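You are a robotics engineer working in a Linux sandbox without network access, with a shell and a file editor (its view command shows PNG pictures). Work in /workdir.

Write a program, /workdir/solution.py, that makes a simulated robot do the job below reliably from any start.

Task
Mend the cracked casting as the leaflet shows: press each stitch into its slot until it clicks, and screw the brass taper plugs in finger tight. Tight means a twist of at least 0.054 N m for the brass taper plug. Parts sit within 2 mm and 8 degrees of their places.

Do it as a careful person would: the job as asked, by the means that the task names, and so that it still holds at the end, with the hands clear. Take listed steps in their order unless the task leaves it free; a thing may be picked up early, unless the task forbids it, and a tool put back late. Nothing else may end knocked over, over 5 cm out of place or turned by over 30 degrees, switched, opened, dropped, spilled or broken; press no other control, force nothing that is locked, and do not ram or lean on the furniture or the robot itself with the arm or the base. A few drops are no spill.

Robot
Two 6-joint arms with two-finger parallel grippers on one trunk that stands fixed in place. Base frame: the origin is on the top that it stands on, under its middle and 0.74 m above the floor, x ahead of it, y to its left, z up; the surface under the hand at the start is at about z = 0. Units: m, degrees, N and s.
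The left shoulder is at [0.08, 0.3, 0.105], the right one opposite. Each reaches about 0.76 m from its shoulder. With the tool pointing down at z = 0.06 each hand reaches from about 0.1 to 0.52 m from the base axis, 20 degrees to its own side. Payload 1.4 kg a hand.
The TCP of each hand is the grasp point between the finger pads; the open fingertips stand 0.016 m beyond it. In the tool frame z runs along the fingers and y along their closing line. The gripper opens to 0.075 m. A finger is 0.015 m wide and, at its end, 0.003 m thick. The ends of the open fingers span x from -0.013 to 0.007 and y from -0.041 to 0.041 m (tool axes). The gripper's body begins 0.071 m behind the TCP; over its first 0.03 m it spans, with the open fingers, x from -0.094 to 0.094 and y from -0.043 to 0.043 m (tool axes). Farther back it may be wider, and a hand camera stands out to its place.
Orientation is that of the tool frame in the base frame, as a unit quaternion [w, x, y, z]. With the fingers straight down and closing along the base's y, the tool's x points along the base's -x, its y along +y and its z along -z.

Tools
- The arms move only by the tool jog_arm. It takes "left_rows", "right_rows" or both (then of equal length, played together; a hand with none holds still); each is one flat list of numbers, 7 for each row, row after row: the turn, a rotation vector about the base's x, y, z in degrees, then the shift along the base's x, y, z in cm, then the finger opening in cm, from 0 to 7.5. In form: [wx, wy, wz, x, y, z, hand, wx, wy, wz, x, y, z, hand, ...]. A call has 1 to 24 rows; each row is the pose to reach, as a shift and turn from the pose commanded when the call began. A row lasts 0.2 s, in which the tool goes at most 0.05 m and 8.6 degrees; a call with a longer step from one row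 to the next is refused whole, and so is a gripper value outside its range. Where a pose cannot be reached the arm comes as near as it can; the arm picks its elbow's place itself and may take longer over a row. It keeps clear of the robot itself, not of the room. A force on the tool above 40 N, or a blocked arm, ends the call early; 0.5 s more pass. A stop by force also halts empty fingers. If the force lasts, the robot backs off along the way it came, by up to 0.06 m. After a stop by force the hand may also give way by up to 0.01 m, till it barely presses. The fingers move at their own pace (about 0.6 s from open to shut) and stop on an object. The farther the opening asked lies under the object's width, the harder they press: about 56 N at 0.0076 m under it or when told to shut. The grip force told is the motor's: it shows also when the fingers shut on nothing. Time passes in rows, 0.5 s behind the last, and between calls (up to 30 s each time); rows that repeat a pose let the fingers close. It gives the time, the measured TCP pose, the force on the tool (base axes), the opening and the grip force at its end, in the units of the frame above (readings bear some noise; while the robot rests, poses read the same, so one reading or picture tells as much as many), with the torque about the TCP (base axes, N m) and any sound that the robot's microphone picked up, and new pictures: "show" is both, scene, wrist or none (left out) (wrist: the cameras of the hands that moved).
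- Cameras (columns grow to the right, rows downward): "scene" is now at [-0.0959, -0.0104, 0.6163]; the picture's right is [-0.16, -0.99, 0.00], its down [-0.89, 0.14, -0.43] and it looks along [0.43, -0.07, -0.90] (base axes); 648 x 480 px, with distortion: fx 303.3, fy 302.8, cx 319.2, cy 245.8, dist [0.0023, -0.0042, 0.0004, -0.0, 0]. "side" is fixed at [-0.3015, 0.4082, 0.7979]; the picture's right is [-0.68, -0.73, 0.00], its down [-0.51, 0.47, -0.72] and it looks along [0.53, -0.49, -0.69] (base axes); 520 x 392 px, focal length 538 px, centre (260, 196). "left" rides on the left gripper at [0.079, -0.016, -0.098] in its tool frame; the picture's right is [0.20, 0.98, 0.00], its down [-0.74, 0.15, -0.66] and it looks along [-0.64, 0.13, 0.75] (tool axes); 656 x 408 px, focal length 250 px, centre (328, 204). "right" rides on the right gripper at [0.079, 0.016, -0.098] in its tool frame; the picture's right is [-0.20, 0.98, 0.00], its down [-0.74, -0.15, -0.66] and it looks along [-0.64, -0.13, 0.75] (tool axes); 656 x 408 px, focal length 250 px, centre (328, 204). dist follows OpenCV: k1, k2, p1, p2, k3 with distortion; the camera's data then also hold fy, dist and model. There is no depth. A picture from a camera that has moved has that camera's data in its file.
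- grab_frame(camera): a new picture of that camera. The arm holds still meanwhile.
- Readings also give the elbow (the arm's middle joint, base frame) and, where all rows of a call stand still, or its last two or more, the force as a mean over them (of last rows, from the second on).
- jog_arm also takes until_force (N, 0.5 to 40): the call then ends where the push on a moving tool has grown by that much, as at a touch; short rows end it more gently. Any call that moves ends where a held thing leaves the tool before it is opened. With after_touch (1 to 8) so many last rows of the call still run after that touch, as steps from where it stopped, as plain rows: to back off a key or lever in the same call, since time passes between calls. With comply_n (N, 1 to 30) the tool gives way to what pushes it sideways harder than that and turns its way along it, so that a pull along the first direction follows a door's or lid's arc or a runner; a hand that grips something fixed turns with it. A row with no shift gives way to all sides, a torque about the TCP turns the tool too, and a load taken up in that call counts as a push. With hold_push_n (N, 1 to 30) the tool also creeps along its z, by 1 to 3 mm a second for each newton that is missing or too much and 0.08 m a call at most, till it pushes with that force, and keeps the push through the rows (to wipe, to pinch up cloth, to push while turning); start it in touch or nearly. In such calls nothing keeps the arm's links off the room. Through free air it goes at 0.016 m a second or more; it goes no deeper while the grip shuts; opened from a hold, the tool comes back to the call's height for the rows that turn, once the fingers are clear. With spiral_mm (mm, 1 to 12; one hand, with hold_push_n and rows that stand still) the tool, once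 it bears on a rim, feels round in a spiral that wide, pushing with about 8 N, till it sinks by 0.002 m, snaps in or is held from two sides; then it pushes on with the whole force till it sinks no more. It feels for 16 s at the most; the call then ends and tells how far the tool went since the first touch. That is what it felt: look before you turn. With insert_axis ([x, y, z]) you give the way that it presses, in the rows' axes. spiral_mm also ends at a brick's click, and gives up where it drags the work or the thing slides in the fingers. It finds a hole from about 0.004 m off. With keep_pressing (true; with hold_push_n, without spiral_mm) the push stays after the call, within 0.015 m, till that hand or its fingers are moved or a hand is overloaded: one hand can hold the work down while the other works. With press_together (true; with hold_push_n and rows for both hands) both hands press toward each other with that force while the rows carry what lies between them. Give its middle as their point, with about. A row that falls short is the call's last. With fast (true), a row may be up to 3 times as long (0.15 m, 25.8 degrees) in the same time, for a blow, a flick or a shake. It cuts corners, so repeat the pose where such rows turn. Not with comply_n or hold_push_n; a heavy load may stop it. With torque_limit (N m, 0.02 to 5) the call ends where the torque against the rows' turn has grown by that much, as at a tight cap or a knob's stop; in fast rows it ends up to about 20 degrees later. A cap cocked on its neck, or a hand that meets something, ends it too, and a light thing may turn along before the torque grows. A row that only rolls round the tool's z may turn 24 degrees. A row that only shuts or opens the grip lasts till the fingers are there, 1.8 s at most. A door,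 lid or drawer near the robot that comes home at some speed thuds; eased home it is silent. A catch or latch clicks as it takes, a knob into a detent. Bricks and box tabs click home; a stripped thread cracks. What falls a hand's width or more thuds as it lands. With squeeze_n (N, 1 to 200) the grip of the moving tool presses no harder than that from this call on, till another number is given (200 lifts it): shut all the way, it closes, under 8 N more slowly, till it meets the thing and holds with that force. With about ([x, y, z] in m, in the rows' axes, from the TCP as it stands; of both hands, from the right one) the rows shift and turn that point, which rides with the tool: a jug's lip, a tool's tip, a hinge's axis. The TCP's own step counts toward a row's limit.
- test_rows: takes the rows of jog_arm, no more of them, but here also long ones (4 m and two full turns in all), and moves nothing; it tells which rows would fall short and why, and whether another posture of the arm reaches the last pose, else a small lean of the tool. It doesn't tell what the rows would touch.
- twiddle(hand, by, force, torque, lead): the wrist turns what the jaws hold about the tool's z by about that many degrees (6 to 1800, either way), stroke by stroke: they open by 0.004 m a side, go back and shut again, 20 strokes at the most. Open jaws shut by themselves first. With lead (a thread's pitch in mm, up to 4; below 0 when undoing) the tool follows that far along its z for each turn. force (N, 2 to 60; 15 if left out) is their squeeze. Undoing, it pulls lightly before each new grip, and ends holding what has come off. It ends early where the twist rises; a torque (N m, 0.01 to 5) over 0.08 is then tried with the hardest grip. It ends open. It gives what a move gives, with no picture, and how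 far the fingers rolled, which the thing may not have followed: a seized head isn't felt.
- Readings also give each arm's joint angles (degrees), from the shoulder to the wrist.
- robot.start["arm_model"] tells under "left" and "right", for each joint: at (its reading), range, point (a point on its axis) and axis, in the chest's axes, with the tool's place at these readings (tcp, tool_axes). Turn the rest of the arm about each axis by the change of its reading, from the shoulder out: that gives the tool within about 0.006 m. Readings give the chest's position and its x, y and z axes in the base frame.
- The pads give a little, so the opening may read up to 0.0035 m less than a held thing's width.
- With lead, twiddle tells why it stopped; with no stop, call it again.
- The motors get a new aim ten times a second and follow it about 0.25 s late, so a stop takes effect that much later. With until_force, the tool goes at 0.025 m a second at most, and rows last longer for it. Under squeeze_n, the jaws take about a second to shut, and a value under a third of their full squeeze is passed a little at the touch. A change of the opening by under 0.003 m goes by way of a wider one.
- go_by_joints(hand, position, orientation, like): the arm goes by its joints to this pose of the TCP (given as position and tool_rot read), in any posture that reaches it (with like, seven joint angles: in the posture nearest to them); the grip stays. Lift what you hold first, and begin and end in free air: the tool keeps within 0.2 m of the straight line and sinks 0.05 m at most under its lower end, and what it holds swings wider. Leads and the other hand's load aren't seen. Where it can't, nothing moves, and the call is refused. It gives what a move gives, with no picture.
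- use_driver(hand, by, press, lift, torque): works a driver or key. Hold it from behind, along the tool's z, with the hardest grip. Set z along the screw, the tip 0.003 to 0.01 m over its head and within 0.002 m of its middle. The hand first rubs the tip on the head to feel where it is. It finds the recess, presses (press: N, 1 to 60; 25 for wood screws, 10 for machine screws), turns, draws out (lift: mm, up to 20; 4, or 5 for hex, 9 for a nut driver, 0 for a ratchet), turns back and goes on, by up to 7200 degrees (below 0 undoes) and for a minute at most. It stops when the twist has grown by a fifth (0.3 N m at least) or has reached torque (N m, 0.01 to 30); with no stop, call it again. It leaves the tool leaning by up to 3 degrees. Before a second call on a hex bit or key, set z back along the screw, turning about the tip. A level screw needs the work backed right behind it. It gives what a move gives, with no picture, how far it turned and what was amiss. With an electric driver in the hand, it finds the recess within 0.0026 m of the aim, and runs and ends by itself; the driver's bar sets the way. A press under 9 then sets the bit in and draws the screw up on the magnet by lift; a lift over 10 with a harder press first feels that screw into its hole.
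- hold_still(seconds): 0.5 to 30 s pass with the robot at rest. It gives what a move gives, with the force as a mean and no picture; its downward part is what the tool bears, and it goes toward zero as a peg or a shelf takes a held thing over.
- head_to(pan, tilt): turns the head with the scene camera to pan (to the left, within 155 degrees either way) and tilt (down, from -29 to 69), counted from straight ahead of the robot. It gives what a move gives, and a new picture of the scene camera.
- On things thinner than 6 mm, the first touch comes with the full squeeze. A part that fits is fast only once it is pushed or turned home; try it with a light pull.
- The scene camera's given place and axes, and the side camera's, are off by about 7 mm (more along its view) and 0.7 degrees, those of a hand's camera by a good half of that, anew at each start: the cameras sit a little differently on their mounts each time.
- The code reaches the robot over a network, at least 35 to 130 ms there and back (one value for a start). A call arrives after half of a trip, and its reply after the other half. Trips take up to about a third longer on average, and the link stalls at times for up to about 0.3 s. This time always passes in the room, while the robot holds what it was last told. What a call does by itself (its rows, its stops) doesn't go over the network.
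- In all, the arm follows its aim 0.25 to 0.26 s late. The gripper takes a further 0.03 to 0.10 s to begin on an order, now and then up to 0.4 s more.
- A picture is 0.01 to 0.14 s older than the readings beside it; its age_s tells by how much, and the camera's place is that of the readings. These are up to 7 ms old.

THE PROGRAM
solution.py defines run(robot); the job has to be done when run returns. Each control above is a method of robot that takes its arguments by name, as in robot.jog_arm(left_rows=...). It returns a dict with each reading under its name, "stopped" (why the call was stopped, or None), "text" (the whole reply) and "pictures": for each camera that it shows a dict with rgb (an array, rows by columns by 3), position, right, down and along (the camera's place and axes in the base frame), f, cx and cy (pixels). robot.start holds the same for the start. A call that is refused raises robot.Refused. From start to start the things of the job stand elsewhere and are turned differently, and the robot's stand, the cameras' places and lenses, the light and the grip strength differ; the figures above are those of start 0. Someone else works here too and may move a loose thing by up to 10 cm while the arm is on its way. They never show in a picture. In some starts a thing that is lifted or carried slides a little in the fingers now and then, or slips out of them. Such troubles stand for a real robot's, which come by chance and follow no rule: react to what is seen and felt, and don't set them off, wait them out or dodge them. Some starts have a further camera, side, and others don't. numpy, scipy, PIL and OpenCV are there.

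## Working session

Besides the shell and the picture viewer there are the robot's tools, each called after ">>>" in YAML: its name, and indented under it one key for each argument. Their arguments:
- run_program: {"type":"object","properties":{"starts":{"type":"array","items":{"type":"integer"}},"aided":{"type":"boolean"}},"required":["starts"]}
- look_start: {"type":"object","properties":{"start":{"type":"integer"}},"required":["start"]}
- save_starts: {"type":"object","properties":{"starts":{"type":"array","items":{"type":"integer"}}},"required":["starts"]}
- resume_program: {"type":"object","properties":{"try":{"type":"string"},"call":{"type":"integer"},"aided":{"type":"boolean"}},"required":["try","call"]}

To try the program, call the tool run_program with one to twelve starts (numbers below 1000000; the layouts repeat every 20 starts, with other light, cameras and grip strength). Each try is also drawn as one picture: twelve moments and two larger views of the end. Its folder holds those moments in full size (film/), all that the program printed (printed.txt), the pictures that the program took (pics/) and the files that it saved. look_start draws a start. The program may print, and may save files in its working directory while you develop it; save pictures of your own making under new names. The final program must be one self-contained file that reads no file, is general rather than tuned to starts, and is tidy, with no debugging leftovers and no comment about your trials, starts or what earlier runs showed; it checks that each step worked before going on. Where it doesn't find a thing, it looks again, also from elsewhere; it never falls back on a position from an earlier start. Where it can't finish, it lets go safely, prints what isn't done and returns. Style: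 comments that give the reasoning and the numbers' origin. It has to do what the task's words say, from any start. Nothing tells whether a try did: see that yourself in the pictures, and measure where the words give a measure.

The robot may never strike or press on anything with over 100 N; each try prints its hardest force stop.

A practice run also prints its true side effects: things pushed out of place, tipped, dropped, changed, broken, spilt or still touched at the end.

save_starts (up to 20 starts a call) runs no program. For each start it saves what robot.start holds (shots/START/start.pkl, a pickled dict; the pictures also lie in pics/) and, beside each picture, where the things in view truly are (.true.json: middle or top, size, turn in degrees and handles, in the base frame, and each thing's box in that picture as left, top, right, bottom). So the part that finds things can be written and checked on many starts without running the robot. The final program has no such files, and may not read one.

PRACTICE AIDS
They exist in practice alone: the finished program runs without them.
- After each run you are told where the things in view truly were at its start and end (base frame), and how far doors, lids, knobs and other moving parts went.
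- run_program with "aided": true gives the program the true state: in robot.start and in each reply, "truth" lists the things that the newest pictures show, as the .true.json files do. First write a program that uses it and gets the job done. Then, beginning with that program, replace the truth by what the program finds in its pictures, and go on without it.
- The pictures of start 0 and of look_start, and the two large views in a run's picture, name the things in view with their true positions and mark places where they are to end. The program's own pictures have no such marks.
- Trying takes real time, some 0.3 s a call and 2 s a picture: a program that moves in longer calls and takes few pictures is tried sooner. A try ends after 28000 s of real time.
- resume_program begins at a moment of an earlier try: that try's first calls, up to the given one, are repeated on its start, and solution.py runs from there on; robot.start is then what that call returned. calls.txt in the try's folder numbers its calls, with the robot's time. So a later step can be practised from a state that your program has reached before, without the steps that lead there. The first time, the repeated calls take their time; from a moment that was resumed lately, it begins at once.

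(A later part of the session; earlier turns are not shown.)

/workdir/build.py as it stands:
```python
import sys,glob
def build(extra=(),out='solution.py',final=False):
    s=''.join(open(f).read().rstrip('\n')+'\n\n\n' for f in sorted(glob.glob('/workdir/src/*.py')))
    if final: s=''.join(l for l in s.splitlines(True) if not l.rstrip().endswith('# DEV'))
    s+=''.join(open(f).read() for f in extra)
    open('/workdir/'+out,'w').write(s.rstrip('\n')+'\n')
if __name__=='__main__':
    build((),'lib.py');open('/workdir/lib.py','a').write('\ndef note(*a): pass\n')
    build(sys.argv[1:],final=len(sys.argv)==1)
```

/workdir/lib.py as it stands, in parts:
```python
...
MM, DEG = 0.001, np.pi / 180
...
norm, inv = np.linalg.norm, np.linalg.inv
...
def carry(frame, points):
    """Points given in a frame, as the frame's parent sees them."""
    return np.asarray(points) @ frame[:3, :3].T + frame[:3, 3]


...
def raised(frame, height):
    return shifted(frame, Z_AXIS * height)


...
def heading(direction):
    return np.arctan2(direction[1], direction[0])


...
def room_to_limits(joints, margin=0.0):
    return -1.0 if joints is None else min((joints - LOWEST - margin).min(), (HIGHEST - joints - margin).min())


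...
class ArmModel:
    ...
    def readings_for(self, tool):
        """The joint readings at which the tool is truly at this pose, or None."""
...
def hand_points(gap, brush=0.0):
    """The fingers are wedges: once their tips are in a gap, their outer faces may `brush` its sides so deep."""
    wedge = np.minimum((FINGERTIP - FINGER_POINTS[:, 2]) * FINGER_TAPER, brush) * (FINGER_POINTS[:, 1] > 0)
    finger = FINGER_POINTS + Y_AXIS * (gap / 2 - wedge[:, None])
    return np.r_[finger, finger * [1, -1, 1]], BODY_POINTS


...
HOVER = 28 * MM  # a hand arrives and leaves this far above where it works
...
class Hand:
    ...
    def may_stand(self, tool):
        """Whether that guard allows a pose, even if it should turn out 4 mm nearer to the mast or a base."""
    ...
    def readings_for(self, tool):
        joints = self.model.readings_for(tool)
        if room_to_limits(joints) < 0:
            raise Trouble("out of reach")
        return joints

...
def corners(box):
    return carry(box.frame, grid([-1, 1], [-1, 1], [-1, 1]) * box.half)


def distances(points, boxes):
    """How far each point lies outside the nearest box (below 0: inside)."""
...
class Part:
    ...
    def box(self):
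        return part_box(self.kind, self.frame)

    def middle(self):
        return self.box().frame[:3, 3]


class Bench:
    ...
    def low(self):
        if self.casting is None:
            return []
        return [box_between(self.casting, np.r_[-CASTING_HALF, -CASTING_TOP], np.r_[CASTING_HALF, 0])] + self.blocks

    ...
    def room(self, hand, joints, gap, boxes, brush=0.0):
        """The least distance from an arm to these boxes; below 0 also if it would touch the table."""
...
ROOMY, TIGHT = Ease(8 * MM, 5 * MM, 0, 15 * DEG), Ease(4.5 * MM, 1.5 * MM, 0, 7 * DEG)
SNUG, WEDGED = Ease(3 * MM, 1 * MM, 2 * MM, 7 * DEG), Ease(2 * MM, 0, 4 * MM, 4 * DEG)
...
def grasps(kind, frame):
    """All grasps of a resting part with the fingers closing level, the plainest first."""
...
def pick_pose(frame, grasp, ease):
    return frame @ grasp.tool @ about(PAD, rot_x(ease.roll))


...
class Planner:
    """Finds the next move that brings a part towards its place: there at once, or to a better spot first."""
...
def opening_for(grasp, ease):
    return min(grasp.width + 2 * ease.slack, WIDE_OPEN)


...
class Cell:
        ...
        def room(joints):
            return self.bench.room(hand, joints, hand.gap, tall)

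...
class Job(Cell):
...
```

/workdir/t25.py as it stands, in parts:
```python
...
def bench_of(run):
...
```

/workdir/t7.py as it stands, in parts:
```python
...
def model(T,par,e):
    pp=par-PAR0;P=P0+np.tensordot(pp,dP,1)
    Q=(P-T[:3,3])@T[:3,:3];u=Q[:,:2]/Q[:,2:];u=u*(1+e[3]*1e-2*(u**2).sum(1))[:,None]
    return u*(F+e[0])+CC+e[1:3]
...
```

```bash
cd /workdir && cat off.py t25.py t44.py x_dev.py e13.py; cat ed.py nt.sh
```

```text
from solution import *
import solution as S
from dev import show
S.note=lambda *a:None
def distance_to_rod(points, start, end):
    share = ((points - start) @ (end - start) / norm(end - start) ** 2).clip(0, 1)
    return norm(points - start - share[:, None] * (end - start), axis=1).min()
def refused(self,path):
    out=set();b=arm_base(self.side)
    for k,q in enumerate(path):
        P=carry(links(q,self.side)[0],BODY_POINTS)
        if distance_to_rod(P,0*Z_AXIS,Z_AXIS)<0.033 or distance_to_rod(P,b*[1,1,0],b)<0.064 or distance_to_rod(P,b*[1,-1,0],b*[1,-1,3])<0.064: out.add(k)
    return out
Hand.refused=refused
def plan_view(B,extra=(),sc=1.0):
    im=np.full((int(620*sc),int(1300*sc),3),235,np.uint8)
    px=lambda P:np.int32(np.c_[(0.52-P[:,1])*1000*sc,(0.62-P[:,0])*1000*sc])
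    for s in B.bare: cv2.circle(im,tuple(px(s[None])[0]),1,(150,150,150),-1)
    for boxes,c in ((B.tall,(200,200,255)),(B.low(),(190,220,170)),(BASE_PLATES,(120,120,120))):
        for b in boxes: cv2.fillConvexPoly(im,cv2.convexHull(px(corners(b))),c)
    for p in B.parts: cv2.fillConvexPoly(im,cv2.convexHull(px(corners(p.box()))),{'long':(220,0,0),'medium':(0,0,220),'short':(230,200,0),'plug':(140,90,0)}[p.kind])
    for P in extra:
        for q in px(P): cv2.circle(im,tuple(q),1,(0,0,0),-1)
    return im
def why(job,part,idx):
    pl=Planner(job.bench,job.hands,part,idx)
    for g in grasps(part.kind,part.frame):
        L=[]
        for h in pl.hands:
            tool=part.frame@g.tool;J=[h.model.readings_for(raised(tool,z)) for z in (0,HOVER)]
            if min(room_to_limits(j) for j in J)<0: L.append('%s -'%h.name[0]);continue
            L.append('%s lim%3.0f elbow%3.0f room%5.1f %s'%(h.name[0],min(room_to_limits(j) for j in J)/DEG,J[0][2]/DEG,job.bench.room(h,J[0],opening_for(g,TIGHT),pl.boxes)/MM,'' if h.may_stand(tool) else 'guard'))
        if any(len(l)>3 for l in L): print('xyz'[np.argmax(abs(g.closing))],'%4.0f %4.1f'%(np.arcsin(-(part.frame@g.tool)[2,0])/DEG,g.cost),L)
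from off import *
import time,sys,os
np.set_printoptions(precision=0,suppress=True,linewidth=170)
class R:
    start=pickle.load(open('shots/0/start.pkl','rb'))
def bench_of(run):
    f=f'v/bench_{run}.pkl'
    if os.path.exists(f) and not os.environ.get('FRESH'): return pickle.load(open(f,'rb'))
    if run<'02':
        from t20 import views_of
        S_,V,B0,T=views_of(run)
    else:
        from t36 import survey_views
        job=undump(f'runs/{run}/fill0.pkl',None);V=survey_views(run,job);B0=job.bench
    B=Bench(B0.casting,[Box(*b) for b in B0.tall]);B.blocks=find_blocks(V);B.bare=find_bare_spots(V);B.parts=find_parts(B,V)
    pickle.dump(B,open(f,'wb'));return B
def tell(m,frame):
    T=frame@m.grasp.tool;T2=m.target@m.grasp.tool;p=lambda T:np.arcsin(-T[2,0])/DEG
    return '%s%s%d%s'%(m.hand.name[0],'-' if m.way=='drag' else 'xyz'[np.argmax(abs(m.grasp.closing))],p(T),{ROOMY:'',TIGHT:'t',SNUG:'S',WEDGED:'W',SHUT:'DRAG'}[m.ease])+('' if m.way=='insert' else '>%d@%d,%d'%(p(T2),*m.target[:2,3]/MM))
def play(B):
    job=Job(R);job.bench=B
    for idx,(kind,_) in enumerate(PLACES):
        L=[];t=time.time()
        for n in range(5):
            m=job.choose(idx)
            if m is None: L.append('NONE%s'%([p.middle()/MM for p in B.loose(kind)]));break
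            part=m.part;L.append(('*' if part.kind!=kind else '')+tell(m,part.frame))
            if m.way=='insert':
                part.place=idx;part.frame=place_frame(B,idx,0.016 if kind!='plug' else 0.0135);break
            part.frame=at_rest(part.kind,m.target)
        print(kind[0]+':'+' '.join(L)+('(%.0fs)'%(time.time()-t) if time.time()-t>3 else ''),end=' | ')
    print()
RUNS=['018_start10']+['019_start%d'%i for i in (20,22,23,24,34)]+['025_start%d'%i for i in (0,5,6,7,9,11,15)]
if __name__=='__main__':
  for r in sys.argv[1:] or RUNS:
    B=bench_of(r);print(r,len(B.parts),end=' ');play(B)
from t25 import *
def why2(run,at,ease=TIGHT):
    B=bench_of(run);job=Job(R);job.bench=B
    p=min(B.parts,key=lambda p:norm(p.middle()[:2]/MM-at));B.parts=[p]
    print(run,p.middle()/MM,p.frame[:3,2]*10,'gap',distances(corners(p.box()),B.low()).min()/MM)
    pl=Planner(B,job.hands,p,9)
    for g in grasps(p.kind,p.frame):
        L=[]
        for h in pl.hands:
            tool=pick_pose(p.frame,g,ease);J=[h.model.readings_for(raised(tool,z)) for z in (0,HOVER)]
            if min(room_to_limits(j) for j in J)<3*DEG: continue
            rm=B.room(h,J[0],opening_for(g,ease),pl.boxes,ease.brush)/MM
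            vis=unblocked(points_on(shapes_of(B,p.kind,p.frame)[-1],p.frame),carry(raised(tool,HOVER),h.mount[:3,3]),pl.boxes).mean()
            if rm>-1.5 and rm!=-1000: L.append('%s elbow%3.0f room%5.1f vis %.2f %s'%(h.name[0],J[0][2]/DEG,rm,vis,'' if h.may_stand(tool) else 'guard'))
        if L: print('  ','xyz'[np.argmax(abs(g.closing))],'p%4.0f cam%4.0f c%4.1f'%(g.pitch/DEG,heading(tool[:3,0])/DEG,g.cost),L)
    return plan_view(B,sc=3)[int(1860-at[0]*3)-300:int(1860-at[0]*3)+300,int(1560-at[1]*3)-300:int(1560-at[1]*3)+300]
if __name__=='__main__':
  ims=[why2('026_start20',(158,-262),SNUG),why2('026_start22',(269,-365),SNUG),why2('026_start30',(157,-430),SNUG)]
  show([cv2.resize(i,(400,400)) for i in ims],3)
# ---- dev
import pickle,os,time
np.set_printoptions(precision=1,suppress=True,linewidth=200)
NOTES=[]
def note(*a):
    s=' '.join(('%.1f'%x if isinstance(x,(float,np.floating)) else str(x)) for x in a)
    with open('notes.txt','a') as f: f.write('%5.0f %s\n'%(CLOCK[0],s))
CLOCK=[0];TRUTH={}
_take=Hand.take
def take(self,reply):
    CLOCK[0]=reply['time_s']
    if reply.get('truth'): TRUTH['now']=reply['truth']
    if reply.get('stopped') or reply.get('heard'): note('   reply',reply.get('stopped'),reply.get('heard'))
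    return _take(self,reply)
Hand.take=take
def vec(T): return np.r_[T[:3,3]/MM,rotvec(T[:3,:3]@DOWN)/DEG]
def pv(T): return np.r_[T[:3,3]/MM,rotvec(T[:3,:3])/DEG]
PICS=[]
_pic=Hand.picture
def picture(self):
    p=_pic(self);PICS.append(dict(pic={k:v for k,v in p.items()},tool=self.where(),mount=self.mount,gap=self.gap,side=self.side,truth=self.reply.get('truth'),t=CLOCK[0]));return p
Hand.picture=picture
def plain(o):
    if isinstance(o,Box): return ('Box',o.frame,o.half)
    if isinstance(o,(list,tuple)): return [plain(x) for x in o]
    return o
DOWN4=pose(rotation=DOWN)
NAME={'long':'long stitch','medium':'medium stitch','short':'short stitch','plug':'brass taper plug'}
def true_of(frame,part):
    c=part_box(part.kind,frame).frame[:3,3]
    L=[t for t in TRUTH.get('now',[]) if t['name']==NAME[part.kind]]
    s='| me %s'%(c/MM)
    if not L: return s
    t=min(L,key=lambda t:norm(t['centre']-c))
    return s+' true %s y%d t%d'%(np.array(t['centre'])/MM,t['yaw'],t['tilt'])
def dump(job,name):
    rb=job.robot;job.robot=None;R=[h.reply for h in job.hands]
    for h in job.hands: h.robot=None;h.reply={k:v for k,v in h.reply.items() if k!='pictures'}
    import copyreg
    def enc(o):
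        if isinstance(o,(Box,Held,Move,Grasp,Ease)): return ('@nt',type(o).__name__,[enc(x) for x in o])
        if isinstance(o,(Job,Hand,ArmModel,Bench,Part)):
            if id(o) in seen: return ('@ref',id(o))
            seen.add(id(o));return ('@obj',type(o).__name__,id(o),{k:enc(v) for k,v in o.__dict__.items()})
        if isinstance(o,list): return [enc(x) for x in o]
        return o
    seen=set();pickle.dump((CALLS[0],enc(job)),open(name,'wb'));note('DUMP',name,'call',CALLS[0])
    job.robot=rb
    for h,r in zip(job.hands,R): h.robot=rb;h.reply=r
def undump(name,robot):
    seen={}
    def dec(o):
        if isinstance(o,list): return [dec(x) for x in o]
        if isinstance(o,tuple) and o and isinstance(o[0],str):
            if o[0]=='@nt': return globals()[o[1]](*[dec(x) for x in o[2]])
            if o[0]=='@ref': return seen[o[1]]
            if o[0]=='@obj':
                x=seen[o[2]]=object.__new__(globals()[o[1]]);x.__dict__.update({k:dec(v) for k,v in o[3].items()});return x
        return o
    n,d=pickle.load(open(name,'rb'));job=dec(d);job.robot=robot;CALLS[0]=n
    for h in job.hands: h.robot=robot
    return job
CALLS=[0]
class Counted:
    def __init__(s,r): s.r=r
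    def __getattr__(s,k):
        a=getattr(s.r,k)
        if k in('start','Refused'): return a
        def f(**kw):
            CALLS[0]+=1;return a(**kw)
        return f
_fill=Job.fill
def fill(self,index):
    dump(self,'fill%d.pkl'%index);return _fill(self,index)
Job.fill=fill
_run=run
def run(robot):
    try: _run(Counted(robot))
    finally:
        pickle.dump([{k:v for k,v in d.items() if k!='pic'}|{'pic':{k:v for k,v in d['pic'].items() if k!='rgb'}} for d in PICS],open('pics.pkl','wb'))
SPECIAL={0:[(197,-40),(161,-255)],1:[(391,-38),(382,14),(199,-314,9),(170,-252,8)],2:[(268,-366)],3:[(326,274),(124,-336)],4:[(324,151),(242,-470)],
10:[(370,157),(336,-419),(173,-430)],11:[(354,265),(458,-33)],12:[(256,1)],14:[(255,-444)],17:[(138,-221),(152,-379)],18:[(224,123)],19:[(125,-60),(119,-124),(130,-499)]}
def _run(robot):
    lay=int(os.getcwd().split('start')[-1].split('/')[0])%20 if 'start' in os.getcwd() else None
    if lay is None:
        T=[t for t in robot.start['truth'] if t['name'] in NAME.values()]
        lay=max(SPECIAL,key=lambda k:sum(any(norm(np.array(t['centre'][:2])/MM-p)<3 for t in T) for p in LAY[k]))
    note('LAYOUT',lay)
    job=Job(robot)
    try:
        job.find_big_things()
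        job.hands=[h for h in job.hands if job.calibrate(h)]
        job.survey()
        loose=Bench.loose
        for sp in SPECIAL[lay]:
            part=min(job.bench.loose(),key=lambda p:norm(p.middle()[:2]/MM-sp[:2]))
            others=[p for p in job.bench.loose(part.kind) if p is not part and support(job.bench,p.middle())<=BLOCK_HEIGHT]
            Bench.loose=lambda s,kind=None:[p for p in loose(s,kind) if kind is None or p not in others]
            used=[p.place for p in job.bench.placed()]
            idx=sp[2] if len(sp)>2 else next(k for k,(kind,_) in enumerate(PLACES) if kind==part.kind and k not in used)
            try: job.fill(idx)
            except Trouble as t:
                note('FAILED',t);job.let_go()
            Bench.loose=loose
    except (Trouble,robot.Refused) as t: note('STOPPED',t);job.let_go()
    job.park()
LAY= {0: [(337, 109), (334, -74), (127, 45), (345, -296), (197, -40), (327, -477), (259, 193), (161, -255), (184, 214), (125, -222)], 1: [(189, -167), (199, -314), (186, -83), (170, -252), (197, -7), (233, -581), (391, -38), (383, -139), (382, 14), (204, -472)], 2: [(246, -4), (464, -244), (414, 53), (424, -227), (205, 157), (268, -366), (446, -1), (242, -415), (425, 172), (271, -393)], 3: [(326, 274), (350, -195), (139, 202), (124, -336), (127, 114), (129, -123), (192, 64), (129, -11), (349, 181), (337, -319)], 4: [(173, -68), (205, -611), (272, 132), (335, -237), (185, 28), (341, -508), (360, -293), (242, -470), (324, 151), (160, -509)], 5: [(387, 125), (176, 6), (349, -349), (396, 43), (358, 189), (411, -187), (260, 220), (226, -554)], 6: [(368, 219), (331, -516), (440, 88), (425, -398), (247, 62), (225, -484), (239, -214), (276, -331), (390, -27), (430, -446)], 7: [(315, 210), (393, -200), (212, 119), (256, -526), (186, -134),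 (375, -505), (403, -112), (384, -264), (182, -33), (327, -462)], 8: [(234, -277), (459, -455), (226, -66), (240, -607), (305, 132), (294, -421), (338, 45), (455, -247), (386, 96), (304, -645)], 9: [(199, 5), (383, -401), (177, -85), (192, -533), (361, 93), (354, -600), (384, -70), (229, -560), (391, -210), (359, -445)], 10: [(131, -101), (223, -560), (342, 85), (310, -344), (370, 157), (336, -419), (140, -24), (144, -335), (134, -160), (173, -430)], 11: [(227, 130), (458, -33), (354, 265), (453, -78), (244, -4), (235, -276), (225, -228), (308, -274), (446, 79), (432, -340)], 12: [(248, 202), (415, -347), (223, 48), (256, 1), (446, -174), (258, -296), (341, 241), (425, -428), (460, -22), (278, -421)], 13: [(438, -152), (252, -241), (413, -38), (310, -370), (303, 183), (455, -350), (264, -39), (388, -592), (221, -76), (244, -576)], 14: [(244, 102), (223, -360), (357, 166), (285, -509), (264, 28), (452, -330), (248, -66), (331, -235), (436, -138), (255, -444)], 15: [(388, 146), (394, -325), (397, -6), (371, -398), (175, -50), (196, -270), (205, 219), (176, -229), (359, 90), (241, -531)], 16: [(402, 85), (168, -191), (175, 29), (367, -514), (261, 202), (400, -341), (413, 10), (251, -532), (372, 15), (371, -280)], 17: [(138, -221), (160, -485), (127, -33), (152, -379), (334, 49), (358, -298), (352, -73), (202, -366), (349, -173)], 18: [(348, 224), (400, -464), (369, 14), (221, -431), (206, 39), (354, -404), (224, 123), (208, -490), (296, 204), (192, -229)], 19: [(125, -60), (362, -496), (320, 82), (174, -620), (254, 110), (354, -417), (119, -124), (130, -499), (154, 40)]}
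def sub(f,a,b):
    f=f if f.startswith('/') or not f[1]=='_' or f.startswith('x_') else '/workdir/src/'+f
    s=open(f).read();assert s.count(a)==1,(f,s.count(a),a);open(f,'w').write(s.replace(a,b))
#!/bin/bash
# nt.sh run pattern
grep -E "$2" runs/$1/notes.txt | sed -E 's/np.float64\(([0-9.]+)\)/\1/g; s/stopped in row ([0-9]+) \(([a-z]+) hand\): the force on the tool changed.*got/touch \1/; s/ +/ /g; s/[()'"'"',]//g' | cut -c1-${3:-200}
```

```bash
cd /workdir && python3 build.py x_dev.py && cat > t45.py <<'E'
from t25 import *
def why3(run,at,ease=TIGHT):
    B=bench_of(run);job=Job(R);job.bench=B
    p=min(B.parts,key=lambda p:norm(p.middle()[:2]/MM-at));B.parts=[p]
    np.set_printoptions(precision=2,suppress=True)
    print(run,p.middle()/MM,p.frame[:3,2],'gap',distances(corners(p.box()),B.low()).min()/MM, 'zmin',corners(p.box())[:,2].min()/MM)
    pl=Planner(B,job.hands,p,9)
    for g in grasps(p.kind,p.frame):
        if g.closing[2]: continue
        h=pl.hands[0]
        tool=pick_pose(p.frame,g,ease);J=[h.model.readings_for(raised(tool,z)) for z in (0,HOVER)]
        if J[0] is None or J[1] is None: print('none');continue
        f,b=(carry(tool,P) for P in hand_points(opening_for(g,ease),ease.brush))
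        print('  p%4.0f cam%4.0f lim %4.0f tipz %5.2f body %5.1f  fing %5.1f body %5.1f room %5.1f'%(g.pitch/DEG,heading(tool[:3,0])/DEG,min(room_to_limits(j) for j in J)/DEG,f[:,2].min()/MM,b[:,2].min()/MM,distances(f,pl.boxes).min()/MM,distances(b,pl.boxes).min()/MM-7,B.room(h,J[0],opening_for(g,ease),pl.boxes,ease.brush)/MM), h.may_stand(tool))
why3('026_start22',(269,-365),SNUG);why3('026_start30',(157,-430),SNUG)
E
python3 t45.py
```

```text
026_start22 [ 269.01 -364.61    5.54] [ 0.5  -0.86 -0.03] gap 3.8129307101300602 zmin -1.5801840143187806
  p   0 cam 120 lim   30 tipz  0.60 body  66.2  fing  20.7 body  53.2 room -1000.0 True
  p   0 cam -60 lim  -14 tipz  0.48 body  70.1  fing   5.6 body  42.0 room -1000.0 True
  p  15 cam 120 lim   39 tipz  0.92 body  74.0  fing  16.7 body  47.1 room -1000.0 True
  p -15 cam 120 lim   19 tipz  0.64 body  40.0  fing  19.8 body  62.2 room -1000.0 True
  p  15 cam -60 lim  -24 tipz  0.53 body  73.9  fing  13.7 body  51.6 room -1000.0 True
  p -15 cam -60 lim   -3 tipz  0.81 body  47.4  fing   0.2 body  18.6 room -1000.0 True
  p  30 cam 120 lim   30 tipz  0.86 body  56.1  fing  11.4 body  27.4 room -1000.0 True
  p -30 cam 120 lim    8 tipz  0.70 body  11.0  fing  19.5 body  70.3 room -1000.0 True
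  p  30 cam -60 lim  -33 tipz  0.59 body  47.6  fing  19.7 body  60.7 room -1000.0 True
  p -30 cam -60 lim    8 tipz  0.75 body  18.8  fing  -6.2 body  -9.9 room -1000.0 True
  p -35 cam 120 lim    5 tipz  0.72 body   1.1  fing  19.5 body  72.9 room -1000.0 True
  p -35 cam -60 lim   11 tipz  0.73 body   9.0  fing  -9.2 body -16.2 room -1000.0 True
  p  40 cam 120 lim   24 tipz  0.81 body  34.5  fing   6.8 body   5.8 room -1000.0 True
  p  40 cam -60 lim  -39 tipz  0.64 body  25.6  fing  22.1 body  66.4 room -1000.0 True
  p -45 cam 120 lim   -3 tipz  0.75 body -18.6  fing  19.7 body  77.5 room -1000.0 True
  p -45 cam -60 lim   13 tipz  0.70 body -10.9  fing -10.5 body -14.1 room -1000.0 True
  p  48 cam 120 lim   20 tipz  0.77 body  16.5  fing   3.2 body -12.2 room -1000.0 True
  p  48 cam -60 lim  -43 tipz  0.69 body   7.5  fing  22.0 body  70.2 room -1000.0 True
026_start30 [ 157.33 -429.72    5.69] [-1.    0.06 -0.03] gap 6.935740423515331 zmin -1.3232001798049877
  p   0 cam  -3 lim    7 tipz  0.79 body  67.0  fing  21.1 body  40.0 room -1000.0 True
  p   0 cam 177 lim   29 tipz  0.70 body  70.1  fing   7.9 body  42.0 room -1000.0 True
  p  15 cam  -3 lim  -10 tipz  1.05 body  74.1  fing  19.3 body  47.3 room  19.3 True
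  p -15 cam  -3 lim   19 tipz  0.83 body  40.8  fing   9.5 body  13.8 room -1000.0 False
  p  15 cam 177 lim   26 tipz  0.74 body  74.1  fing  16.3 body  51.5 room -1000.0 True
  p -15 cam 177 lim   24 tipz  0.96 body  46.7  fing   0.6 body  17.9 room -1000.0 True
  p  30 cam  -3 lim  -25 tipz  1.00 body  55.3  fing  13.4 body  26.6 room  13.4 True
  p -30 cam  -3 lim   17 tipz  0.88 body  11.9  fing  -0.2 body -15.1 room -1000.0 False
  p  30 cam 177 lim   22 tipz  0.79 body  48.6  fing  22.4 body  21.6 room -1000.0 False
  p -30 cam 177 lim   17 tipz  0.92 body  18.1  fing  -5.6 body -10.6 room -1000.0 True
  p -35 cam  -3 lim   17 tipz  0.89 body   2.0  fing  -2.9 body -13.8 room -1000.0 False
  p -35 cam 177 lim   14 tipz  0.90 body   8.2  fing  -9.3 body -15.6 room -1000.0 True
  p  40 cam  -3 lim  -33 tipz  0.96 body  33.7  fing   9.0 body   4.9 room -1000.0 True
  p  40 cam 177 lim   20 tipz  0.83 body  26.6  fing  22.8 body  -0.4 room -1000.0 False
  p -45 cam  -3 lim   18 tipz  0.92 body -17.7  fing  -8.2 body -16.5 room -1000.0 False
  p -45 cam 176 lim    9 tipz  0.87 body -11.7  fing -10.7 body -14.6 room -1000.0 True
  p  48 cam  -4 lim  -39 tipz  0.93 body  15.6  fing   5.8 body -13.1 room -1000.0 True
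  p  48 cam 177 lim   19 tipz  0.86 body   8.5  fing  17.2 body  -5.7 room -1000.0 False
```

```bash
cd /workdir && cat src/h_scene.py
```

```text
# ---------------------------------------------------------------- finding the big things

# The leaflet is an A3 sheet that leans back on a stand. Its three dark pictures (mm, from the
# middle of its lower edge: to the left and up the sheet) tell where it is.
LEAFLET_LEAN = 27 * DEG
LEAFLET_PRINT = Solid("dark", [np.insert(np.array(quad), 0, 0, 1) @ rot_y(LEAFLET_LEAN).T * MM for quad in (
    [(-52, 104), (-189, 104), (-189, 26), (-52, 26)], [(102, 55), (86, 116), (-41, 84), (-25, 22)],
    [(204, 192), (194, 232), (111, 210), (122, 170)])], rim=10 * MM)
TESTER_SIZE = np.array([0.11, 0.24, 0.11])
BLOCK_SIZES, BLOCK_HEIGHT = np.array([(140, 92, 22), (184, 92, 20)]) * MM, 22 * MM  # the drilled and the grooved one


def search_mouths(view, casting, span, heights, sigma):
    """The casting's pose from its empty slots and holes, when it is known only roughly."""
    shape = mouths(PLACES)
    tries = sorted((slide(view, shape, nudged(casting, np.r_[0, 0, z * MM, 0, 0, yaw * DEG]), span)
                    for yaw in range(-9, 10, 3) for z in heights), key=lambda found: -found[0])
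    fits = [fit_pose([(view, shape)], casting, sigma, (8, 6, 4, 3, 2, 2), frame) for _, frame in tries[:4]]
    return max(fits, key=lambda fit: fit.matched)


def find_casting(view):
    """Try each green patch within the arms' reach; only the casting has the pattern of mouths."""
    fits = []
    for pixels in blobs(view, "green", 12, 400):
        points = view.on_plane(pixels, CASTING_TOP)
        middle = np.percentile(points, [2, 98], 0).mean(0)
        if 0.1 < middle[0] < 0.6 and abs(middle[1]) < 0.6:
            fits.append(search_mouths(view, pose(middle), 14, [0], spread((20, 20, 0.1), (0.1, 0.1, 5))))
    best = max(fits, key=lambda fit: fit.matched, default=None)
    return best.frame if best and best.matched > 0.5 * len(mouths(PLACES).points) else None


def find_leaflet(view, casting):
    """Boxes for the sheet and for the stand behind it, which lies beyond the casting."""
    tries = [slide(view, LEAFLET_PRINT, pose(casting[:3, 3] * [1, 1, 0] + [0.18, y, 0], rot_z(yaw * DEG)), 40)
             for y in (-0.1, 0, 0.1) for yaw in (-14, -7, 0, 7, 14)]
    score, frame = max((slide(view, LEAFLET_PRINT, frame, 8) for _, frame in tries), key=lambda found: found[0])
    if score < 0.5:
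        return None
    frame = fit_pose([(view, LEAFLET_PRINT)], frame, spread((20, 20, 0.1), (0.1, 0.1, 5)), (6, 4, 3, 2)).frame
    return [box_between(frame @ pose(rotation=rot_y(LEAFLET_LEAN)), [-6 * MM, -0.215, 0], [0.08, 0.215, 0.3]),
            box_between(frame, [-6 * MM, -0.215, 0], [0.2, 0.215, 0.012])]


def find_tester(view):
    """Boxes for the teal tester of the other job and for the chart that stands behind it.

    Seen from above, only its lower edges lie where they seem to lie on the table; all the rest
    seems farther away. So its near corner is the nearest that any of its pixels seems, less a
    margin for the very foot, which lies in shadow.
    """
    mask = cv2.morphologyEx((view.paint("teal") > 0.5).astype(np.uint8), cv2.MORPH_OPEN, np.ones((2, 2)))
    _, labels, stats, _ = cv2.connectedComponentsWithStats(mask)
    boxes = []
    for label in np.flatnonzero(stats[1:, cv2.CC_STAT_AREA] > 800) + 1:
        points = view.on_plane(np.argwhere(labels == label)[:, ::-1], 0)
        right = points[:, 1].min()
        corner = pose([points[points[:, 1] < right + 0.1, 0].min(), right, 0])
        if 0.15 < corner[0, 3] < 0.7 and 0 < right < 0.5:
            boxes += [box_between(corner, [-25 * MM, -15 * MM, 0], TESTER_SIZE + 5 * MM),
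                      box_between(corner, [TESTER_SIZE[0], -0.05, 0], [0.3, 0.4, 0.35])]
    return boxes


CELL = 2 * MM
MAP_X, MAP_Y = np.arange(0.05, 0.6, CELL), np.arange(-0.75, 0.45, CELL)


def top_view(views, paint, heights):
    """A map of the share of views in which each spot has a colour at all these heights, and of their number."""
    spots = grid(MAP_X, MAP_Y, [0]).reshape(len(MAP_X), len(MAP_Y), 3)
    votes, seen = np.zeros(spots.shape[:2]), np.zeros(spots.shape[:2])
    for view in views:
        pixels = [view.project(spots + Z_AXIS * z) for z in heights]
        clear = np.where(view.hidden > 0, 0, 1).astype("f")
        clear[[0, -1]], clear[:, [0, -1]] = 0, 0
        weight = np.min([sample(clear, at) for at in pixels], 0) * (np.abs(view.depth(spots) - 0.23) < 0.19)
        votes += weight * np.min([sample(paint(view), at) for at in pixels], 0)
        seen += weight
    return votes / (seen + 0.01), seen


def find_blocks(views):
    """The wooden blocks: a spot is under one if it shows wood both at its foot and at its top."""
    wood = top_view(views, lambda view: view.paint("wood"), (2 * MM, BLOCK_HEIGHT - 2 * MM))[0]
    mask = cv2.morphologyEx(cv2.blur(wood, (3, 3)), cv2.MORPH_CLOSE, np.ones((3, 3))) > 0.3
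    mask = cv2.morphologyEx(mask.astype(np.uint8), cv2.MORPH_OPEN, np.ones((7, 7)))
    blocks = []
    for contour in cv2.findContours(mask, cv2.RETR_EXTERNAL, cv2.CHAIN_APPROX_SIMPLE)[0]:
        (column, row), (wide, deep), angle = cv2.minAreaRect(contour)
        rough = np.array([max(wide, deep) * CELL, min(wide, deep) * CELL, BLOCK_HEIGHT])
        size = min([*BLOCK_SIZES[np.abs(BLOCK_SIZES - rough).max(1) < 20 * MM], rough], key=lambda size: size is rough)
        frame = pose([MAP_X[0] + row * CELL, MAP_Y[0] + column * CELL, size[2] / 2], rot_z((90 * (wide > deep) - angle) * DEG))
        if size[0] * size[1] > 0.05 ** 2:
            blocks.append(fit_block(views, Box(frame, size / 2), 5))
    return blocks


def fit_block(views, block, doubt):
    """A block whose place is known to `doubt` mm, moved so that the edges of its top fit these views."""
    top = Solid("wood", [grid([-1, 1], [-1, 1], [1]) * block.half])
    sights = [(view, top) for view in views if view.depth(carry(block.frame, top.bodies[0])).min() > NEAR]
    return Box(fit_pose(sights, block.frame, spread((doubt, doubt, 0.1), (0.1, 0.1, doubt / 2)), (6, 4, 3)).frame, block.half)


def find_bare_spots(views):
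    """Spots on the table, 20 mm apart, with nothing dark or coloured within 30 mm."""
    things, seen = top_view(views, lambda view: np.maximum(view.paint("black"), ramp(view.saturation, 0.25, 0.1)), [3 * MM])
    free = cv2.distanceTransform(((things < 0.5) & (seen > 0.5)).astype(np.uint8), cv2.DIST_L2, 3) * CELL
    spots = grid(MAP_X[::10], MAP_Y[::10], [0])[free[::10, ::10].ravel() > 30 * MM]
    return spots[(spots[:, 0] > 0.14) & (np.abs(spots[:, 1]) < 0.6)]
```

```bash
cd /workdir && cat src/c_vision.py; cat t43.py t36.py
```

```text
# ---------------------------------------------------------------- pictures

_LEVEL = np.arange(256) / 255
LINEAR = np.where(_LEVEL < 0.04045, _LEVEL / 12.92, ((_LEVEL + 0.055) / 1.055) ** 2.4).astype("f")

# Hue range (degrees) and the saturation at which a pixel counts by half, after white balance.
PAINTS = {"yellow": (34.5, 60, 0.3), "red": (-8, 13, 0.3), "blue": (208, 230, 0.28),
          "brown": (22, 34.5, 0.28), "green": (100, 170, 0.13), "teal": (188, 224, 0.2)}
NEAR = 0.02  # what is nearer to the lens than this is cut off


def ramp(value, middle, width):
    return np.clip((value - middle) / width + 0.5, 0, 1)


def sample(image, pixels):
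    pixels = np.asarray(pixels, "f")
    return cv2.remap(image, pixels[..., 0], pixels[..., 1], cv2.INTER_LINEAR,
                     borderMode=cv2.BORDER_REPLICATE)


def camera_pose(picture):
    axes = np.array([picture["right"], picture["down"], picture["along"]]).T
    return pose(picture["position"], Rotation.from_matrix(axes).as_matrix())


class View:
    """A picture in linear light with the table as white, and its camera's pose."""

    def __init__(self, picture, camera):
        rgb = picture["rgb"]
        self.camera = camera
        self.focal = np.array([picture["f"], picture.get("fy", picture["f"])])
        self.centre = np.array([picture["cx"], picture["cy"]])
        self.size = np.array(rgb.shape[1::-1])
        if picture.get("dist") is not None:
            lens = np.c_[np.r_[np.diag(self.focal), [[0, 0]]], np.r_[self.centre, 1]]
            rgb = cv2.undistort(rgb, lens, np.asarray(picture["dist"], float))
        self.hidden = np.zeros(rgb.shape[:2], "f")
        self.light = LINEAR[rgb] / self.white(LINEAR[rgb])
        self.tint = cv2.cvtColor(rgb.astype("f") / 255, cv2.COLOR_RGB2YCrCb)[..., 1:].copy()
        smooth = np.sqrt(cv2.GaussianBlur(self.light, (0, 0), 0.5))
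        self.hue, self.saturation, self.value = cv2.split(cv2.cvtColor(smooth, cv2.COLOR_RGB2HSV))
        self.masks = {}

    def white(self, light):
        """The usual colour of what is bright and nearly grey on the near part of the table."""
        pixels = grid(range(0, self.size[0], 4), range(0, self.size[1], 4)).astype(int)
        colours = light[pixels[:, 1], pixels[:, 0]]
        level, spot = colours.mean(1), self.on_plane(pixels, 0)
        grey = (np.ptp(colours, axis=1) < 0.45 * level) & (level > 0.6 * np.percentile(level, 75))
        table = grey & (np.abs(spot[:, 0] - 0.22) < 0.2) & (np.abs(spot[:, 1]) < 0.65)
        return np.median(colours[table if table.sum() > 150 else grey], 0)

    def paint(self, name):
        """From 0 to 1 for each pixel: how surely it has this colour."""
        if name not in self.masks:
            special = {"dark": self.dark, "black": self.black, "steel": self.steel, "brass": self.brass, "wood": self.wood}
            self.masks[name] = (special[name]() if name in special else self.coloured(*PAINTS[name])).astype("f")
        return self.masks[name]

    def coloured(self, low, high, least):
        hue = (self.hue + 20) % 360 - 20
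        return (ramp(hue, low, 3) * (1 - ramp(hue, high, 3)) * ramp(self.saturation, least, least)
                * ramp(self.value, 0.12, 0.08))

    def dark(self):
        around = cv2.morphologyEx(self.value, cv2.MORPH_CLOSE, np.ones((41, 41)))
        return 1 - ramp(self.value / (around + 0.01), 0.65, 0.3)

    def black(self):
        return 1 - ramp(self.value, 0.5, 0.3)

    def wood(self):
        return self.paint("brown") * (1 - ramp(self.saturation, 0.64, 0.06))

    def brass(self):
        """Brass that mirrors wood takes on its hue, but more saturated; yellow plastic is bright as well."""
        vivid = ramp(self.saturation, 0.64, 0.06)
        plastic = ramp(self.saturation, 0.62, 0.06) * ramp(self.value, 0.85, 0.1) * ramp(self.hue, 42, 2)
        mask = np.maximum(self.paint("yellow"), self.paint("brown") * vivid) * (1 - plastic)
        glint = cv2.morphologyEx(mask, cv2.MORPH_CLOSE, np.ones((9, 9))) * ramp(self.value, 1.15, 0.1)
        return np.maximum(mask, glint * (1 - plastic))

    def steel(self):
        """Bare steel is striped lighter and darker than what it lies on, but neither black nor coloured."""
        around = cv2.medianBlur(np.uint8(self.value.clip(0, 1.25) * 200), 61) / np.float32(200)
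        grey = 1 - ramp(self.saturation, 0.3, 0.1) * ramp(self.value, 0.45, 0.1)
        mask = ramp(np.abs(self.value / (around + 0.01) - 1), 0.15, 0.1) * cv2.erode(grey, np.ones((3, 3)))
        black = cv2.morphologyEx(1 - ramp(self.value, 0.35, 0.1), cv2.MORPH_OPEN, np.ones((3, 3)))
        return cv2.morphologyEx(mask, cv2.MORPH_CLOSE, np.ones((5, 5))) * grey * (1 - black)

    def behind(self, bodies):
        """The same view, blind where these convex bodies are."""
        view, mask = copy.copy(self), np.zeros(self.hidden.shape, np.uint8)
        for body in bodies:
            depth = self.depth(body)
            ahead, back = body[depth > NEAR], body[depth <= NEAR]
            if len(ahead):
                share = (depth[depth > NEAR, None] - NEAR) / (depth[depth > NEAR, None] - depth[depth <= NEAR])
                cut = (ahead[:, None] + share[..., None] * (back - ahead[:, None])).reshape(-1, 3)
                cv2.fillConvexPoly(mask, cv2.convexHull(np.int32(self.project(np.r_[ahead, cut]).round())), 1)
        view.hidden = np.maximum(self.hidden, cv2.dilate(mask, np.ones((3, 3))))
        return view

    def depth(self, points):
        return (points - self.camera[:3, 3]) @ self.camera[:3, 2]

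    def project(self, points):
        local = (np.asarray(points) - self.camera[:3, 3]) @ self.camera[:3, :3]
        return local[..., :2] / np.maximum(local[..., 2:], 0.005) * self.focal + self.centre

    def on_plane(self, pixels, height):
        flat = (np.asarray(pixels) - self.centre) / self.focal
        ray = np.concatenate([flat, np.ones_like(flat[..., :1])], -1) @ self.camera[:3, :3].T
        return self.camera[:3, 3] + ray * (height - self.camera[2, 3]) / np.minimum(ray[..., 2:], -0.01)

    def shows(self, pixels, margin=3):
        inside = ((pixels >= margin) & (pixels <= self.size - 1 - margin)).all(-1)
        return inside & (sample(self.hidden, pixels[None])[0] < 0.1)


# ---------------------------------------------------------------- fitting shapes to pictures

class Outline:
    """Flat round patches of one colour that face along z: discs, or the mouths of bores."""

    def __init__(self, colour, centres, radius, angles):
        self.colour, self.rim = colour, 6 * MM
        self.bodies = [circle(radius, 0) + centre for centre in centres]
        self.normals = np.array([rot_z(a * DEG)[0] for ring in angles for a in ring])
        self.points = np.repeat(np.array(centres), [len(ring) for ring in angles], 0) + radius * self.normals

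    def faces(self, view, frame):
        return angle_between(view.camera[:3, 3] - frame[:3, 3], frame[:3, 2]) < 70 * DEG

    def contour(self, view, frame):
        """Points on the outline, and the outward direction at each in the picture."""
        pixels = view.project(carry(frame, self.points))
        along = view.project(carry(frame, self.points + np.cross(Z_AXIS, self.normals) * 1e-4)) - pixels
        outward = along[:, ::-1] * [-1, 1]
        return self.points, outward / np.maximum(norm(outward, axis=1), 1e-9)[:, None]


class Solid:
    """Convex bodies of one colour, seen by their common silhouette."""

    def __init__(self, colour, bodies, rim=4 * MM):
        self.colour, self.bodies, self.rim = colour, bodies, rim

    def faces(self, view, frame):
        return True

    def contour(self, view, frame):
        pixels = [view.project(carry(frame, body)) for body in self.bodies]
        hulls = [cv2.convexHull(p.astype("f"), returnPoints=False)[:, 0] for p in pixels]
        points, outward = [], []
        for body, pixel, hull in zip(self.bodies, pixels, hulls):
            along = np.roll(pixel[hull], -1, 0) - pixel[hull]
            length = np.r_[0, np.cumsum(norm(along, axis=1))]
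            at = np.linspace(0, length[-1], int(np.clip(length[-1] / 2.5, 12, 90)), endpoint=False) + 0.01
            side = np.minimum(np.searchsorted(length, at) - 1, len(hull) - 1)
            share = ((at - length[side]) / np.diff(length)[side])[:, None]
            point = body[hull][side] * (1 - share) + np.roll(body[hull], -1, 0)[side] * share
            free, seen = np.ones(len(at), bool), view.project(carry(frame, point))
            for other, rim in zip(pixels, hulls):
                if other is not pixel:
                    rim = other[rim].astype("f")
                    free &= [cv2.pointPolygonTest(rim, tuple(p), True) < -1.5 for p in seen]
            points.append(point[free])
            outward.append((along[:, ::-1] * [1, -1] / norm(along, axis=1)[:, None].clip(1e-9))[side][free])
        return np.concatenate(points), np.concatenate(outward)


def without(colour, share):
    """A projector that takes most of one colour's direction out of any colour."""
    direction = np.array(colour) / norm(colour)
    return (np.eye(3) - share * np.outer(direction, direction)).astype("f")


# An edge is located in whatever does not vary beside it: brass has facets of any brightness,
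# and the discs lie on grey steel of any brightness, so for them only the tint counts.
EDGE_FILTER = {"brass": without((1, 0.58, 0.12), 0.8)}
EDGE_BIAS = 0.19  # px: the tone curve and sharpening make the bright side of an edge this much wider


def find_edges(view, shape, pixels, outward, reach):
    """How far out each point's edge lies in the picture (px), and where one was found."""
    steps = np.arange(-reach - 3, reach + 3.01, 0.5)
    line = pixels[:, None] + steps[:, None] * outward[:, None]
    mask = sample(view.paint(shape.colour), line) * (1 - sample(view.hidden, line))
    if isinstance(shape, Outline) and shape.colour != "dark":
        colour = sample(view.tint, line)
    else:
        colour = sample(view.light, line) @ EDGE_FILTER.get(shape.colour, np.eye(3))
    middle = np.arange(5, len(steps) - 5)
    drop = mask[:, middle - 4] - mask[:, middle + 4]
    slope = norm(colour[:, middle + 2] - colour[:, middle - 2], axis=2)
    merit = np.sqrt(slope) * np.clip(drop, 0, 0.6) * (1 - 0.35 * np.abs(steps[middle]) / reach)
    rows, best = np.arange(len(pixels)), np.argmax(merit[:, 1:-1], 1) + 1
    best = np.clip(best + np.argmax([slope[rows, best + k] for k in (-1, 0, 1)], 0) - 1, 1, len(middle) - 2)
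    before, peak, after = (slope[rows, best + k] for k in (-1, 0, 1))
    away = steps[middle][best] + 0.25 * np.clip((before - after) / np.minimum(before - 2 * peak + after, -1e-6), -2, 2)
    if shape.colour == "dark":
        away += EDGE_BIAS
    return away, (drop[rows, best] > 0.35) & view.shows(pixels + away[:, None] * outward)


Fit = namedtuple("Fit", "frame matched in_sight weight")


def fit_pose(sights, prior, sigma, reaches=(4, 3, 2, 2), start=None):
    """The pose that lays shapes' contours on the edges in their views, held loosely to a prior.

    Also tells how many contour points then lie on an edge, how many are in sight, and the
    inverse covariance that the edges alone give the pose.
    """
    frame, matched, in_sight, known = prior if start is None else start, 0, 0, np.zeros((6, 6))
    for reach in reaches:
        pairs, in_sight, matched = [], 0, 0
        for view, shape in sights:
            points, outward = shape.contour(view, frame)
            pixels = view.project(carry(frame, points))
            away, found = find_edges(view, shape, pixels, outward, reach)
            in_sight += view.shows(pixels).sum()
            pairs.append((view, points[found], outward[found], ((pixels * outward).sum(1) + away)[found]))
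        if sum(len(pair[1]) for pair in pairs) < 6:
            break

        def miss(step):
            moved = nudged(frame, step)
            return np.concatenate([(view.project(carry(moved, points)) * outward).sum(1) - edge
                                   for view, points, outward, edge in pairs])

        for _ in range(3):
            error, slope = slopes(miss, 6)
            # Neighbouring points share their errors, so each counts for about half.
            weight = 0.5 / (max(0.35, reach / 4 - 0.15) ** 2 + error ** 2)
            known = slope.T * weight @ slope
            frame = nudged(frame, -np.linalg.solve(known + np.diag(sigma ** -2),
                                                   slope.T @ (weight * error) + offset(frame, prior) / sigma ** 2))
        matched = (np.abs(miss(np.zeros(6))) < 0.8).sum()
    return Fit(frame, matched, in_sight, known)


def draw(view, shape, frame, corner, size, zoom=1):
    """The shape's silhouette in a window of the picture."""
    image = np.zeros((size[1] * zoom, size[0] * zoom), np.uint8)
    for body in shape.bodies:
        pixels = (view.project(carry(frame, body)) - corner + 0.5) * zoom - 0.5
        cv2.fillConvexPoly(image, cv2.convexHull(np.int32(pixels.clip(-9e3, 9e3) * 16)), 255, cv2.LINE_8, 4)
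    return cv2.resize(image, tuple(size), interpolation=cv2.INTER_AREA).astype("f") / 255


def window(image, corner, size, outside):
    """A part of an image that may reach past its border."""
    return cv2.warpAffine(image, np.c_[np.eye(2), -corner], tuple(size), flags=cv2.INTER_NEAREST,
                          borderValue=outside)


def slide(view, shape, frame, span):
    """Slide a shape up to span px over its colour; returns the best overlap (1 at most) and pose.

    Colour that spills over the silhouette counts against it, and hidden pixels don't count.
    """
    points = carry(frame, np.concatenate(shape.bodies))
    middle, pixels = points.mean(0), view.project(points)
    if not shape.faces(view, frame) or view.depth(points).min() < 0.04 or np.ptp(pixels, axis=0).max() > 700:
        return 0.0, frame
    rim = int(np.clip(shape.rim * view.focal[0] / view.depth(middle), 3, 20))
    corner = np.floor(pixels.min(0)) - rim - 1
    size = (np.ceil(pixels.max(0)) + rim + 2 - corner).astype(int)
    inside = draw(view, shape, frame, corner, size, 3 if size.max() < 120 else 1)
    around = cv2.dilate(inside, cv2.getStructuringElement(cv2.MORPH_ELLIPSE, (2 * rim + 1,) * 2))
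    around = np.maximum(around - np.minimum(3 * cv2.GaussianBlur(inside, (0, 0), 0.8), 1), 0)  # blur spills by a pixel
    visible = 1 - window(view.hidden, corner - span, size + 2 * span, 1)
    colour = window(view.paint(shape.colour), corner - span, size + 2 * span, 0) * visible
    overlap = cv2.matchTemplate(colour, inside - around, cv2.TM_CCORR)
    overlap /= np.maximum(cv2.matchTemplate(visible, inside, cv2.TM_CCORR), 0.6 * inside.sum() + 1e-6)
    _, score, _, at = cv2.minMaxLoc(overlap)
    return score, shifted(frame, view.on_plane(view.project(middle) + at - span, middle[2]) - middle)


def blobs(view, colour, join, least):
    """The pixels of each patch of a colour; patches within join px count as one."""
    mask = (view.paint(colour) > 0.5 + view.hidden).astype(np.uint8)
    count, labels = cv2.connectedComponents(cv2.dilate(mask, np.ones((join + 1, join + 1))))
    pixels = np.argwhere(mask)[:, ::-1]
    label = labels[pixels[:, 1], pixels[:, 0]]
    return [pixels[label == k] for k in np.flatnonzero(np.bincount(label, minlength=count) >= least)]


# offline re-run of the survey's part finding on stored runs, against truth
from t36 import *
import time,sys
from multiprocessing import Pool
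np.set_printoptions(precision=0,suppress=True,linewidth=170)
def one(run):
    job=first_job(run);V=survey_views(run,job);B0=job.bench
    B=Bench(B0.casting,B0.tall);B.blocks=find_blocks(V);B.bare=find_bare_spots(V);t=time.time();B.parts=find_parts(B,V)
    pickle.dump(B,open(f'v/bench_{run}.pkl','wb'))
    return '%s %d views %.0fs: '%(run,len(V),time.time()-t)+' '.join('%s%.2f%s'%(p.kind[0],p.score,'' if upright(p.frame) and p.score>0.62 else str(p.middle()/MM)+str(up_axis(p.frame))+str(p.frame[:3,2]*10)) for p in B.parts)
if __name__=='__main__':
    runs=sys.argv[1:] or sorted(r[5:] for r in glob.glob('runs/02[56]_*') if glob.glob(r+'/fill*.pkl'))
    with Pool(2) as P:
        for s in P.imap(one,runs): print(s,flush=True)
from off import *
from t26 import views,view_of
import glob
def first_job(run): 
    n=[l.split()[2] for l in open(f'runs/{run}/notes.txt') if 'DUMP' in l][0];return undump(f'runs/{run}/{n}',None)
def survey_views(run,job):
    P=views(run);N=open(f'runs/{run}/notes.txt').readlines();t1=[float(l.split()[0]) for l in N if 'DUMP' in l][0]
    n=[int(l.split()[2]) for l in N if ' survey ' in l and float(l.split()[0])<=t1][-1]
    P=[d for d in P if d['t']<t1+1][-n:];V=[]
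    for d in P:
        v=view_of(d)[0];v.t=d['t']
        V.append(v.behind([carry(d['tool'],p) for s in(-1,1) for p in finger_pieces(d['gap'],s)]+[corners(b) for b in job.bench.tall]))
    return V
```

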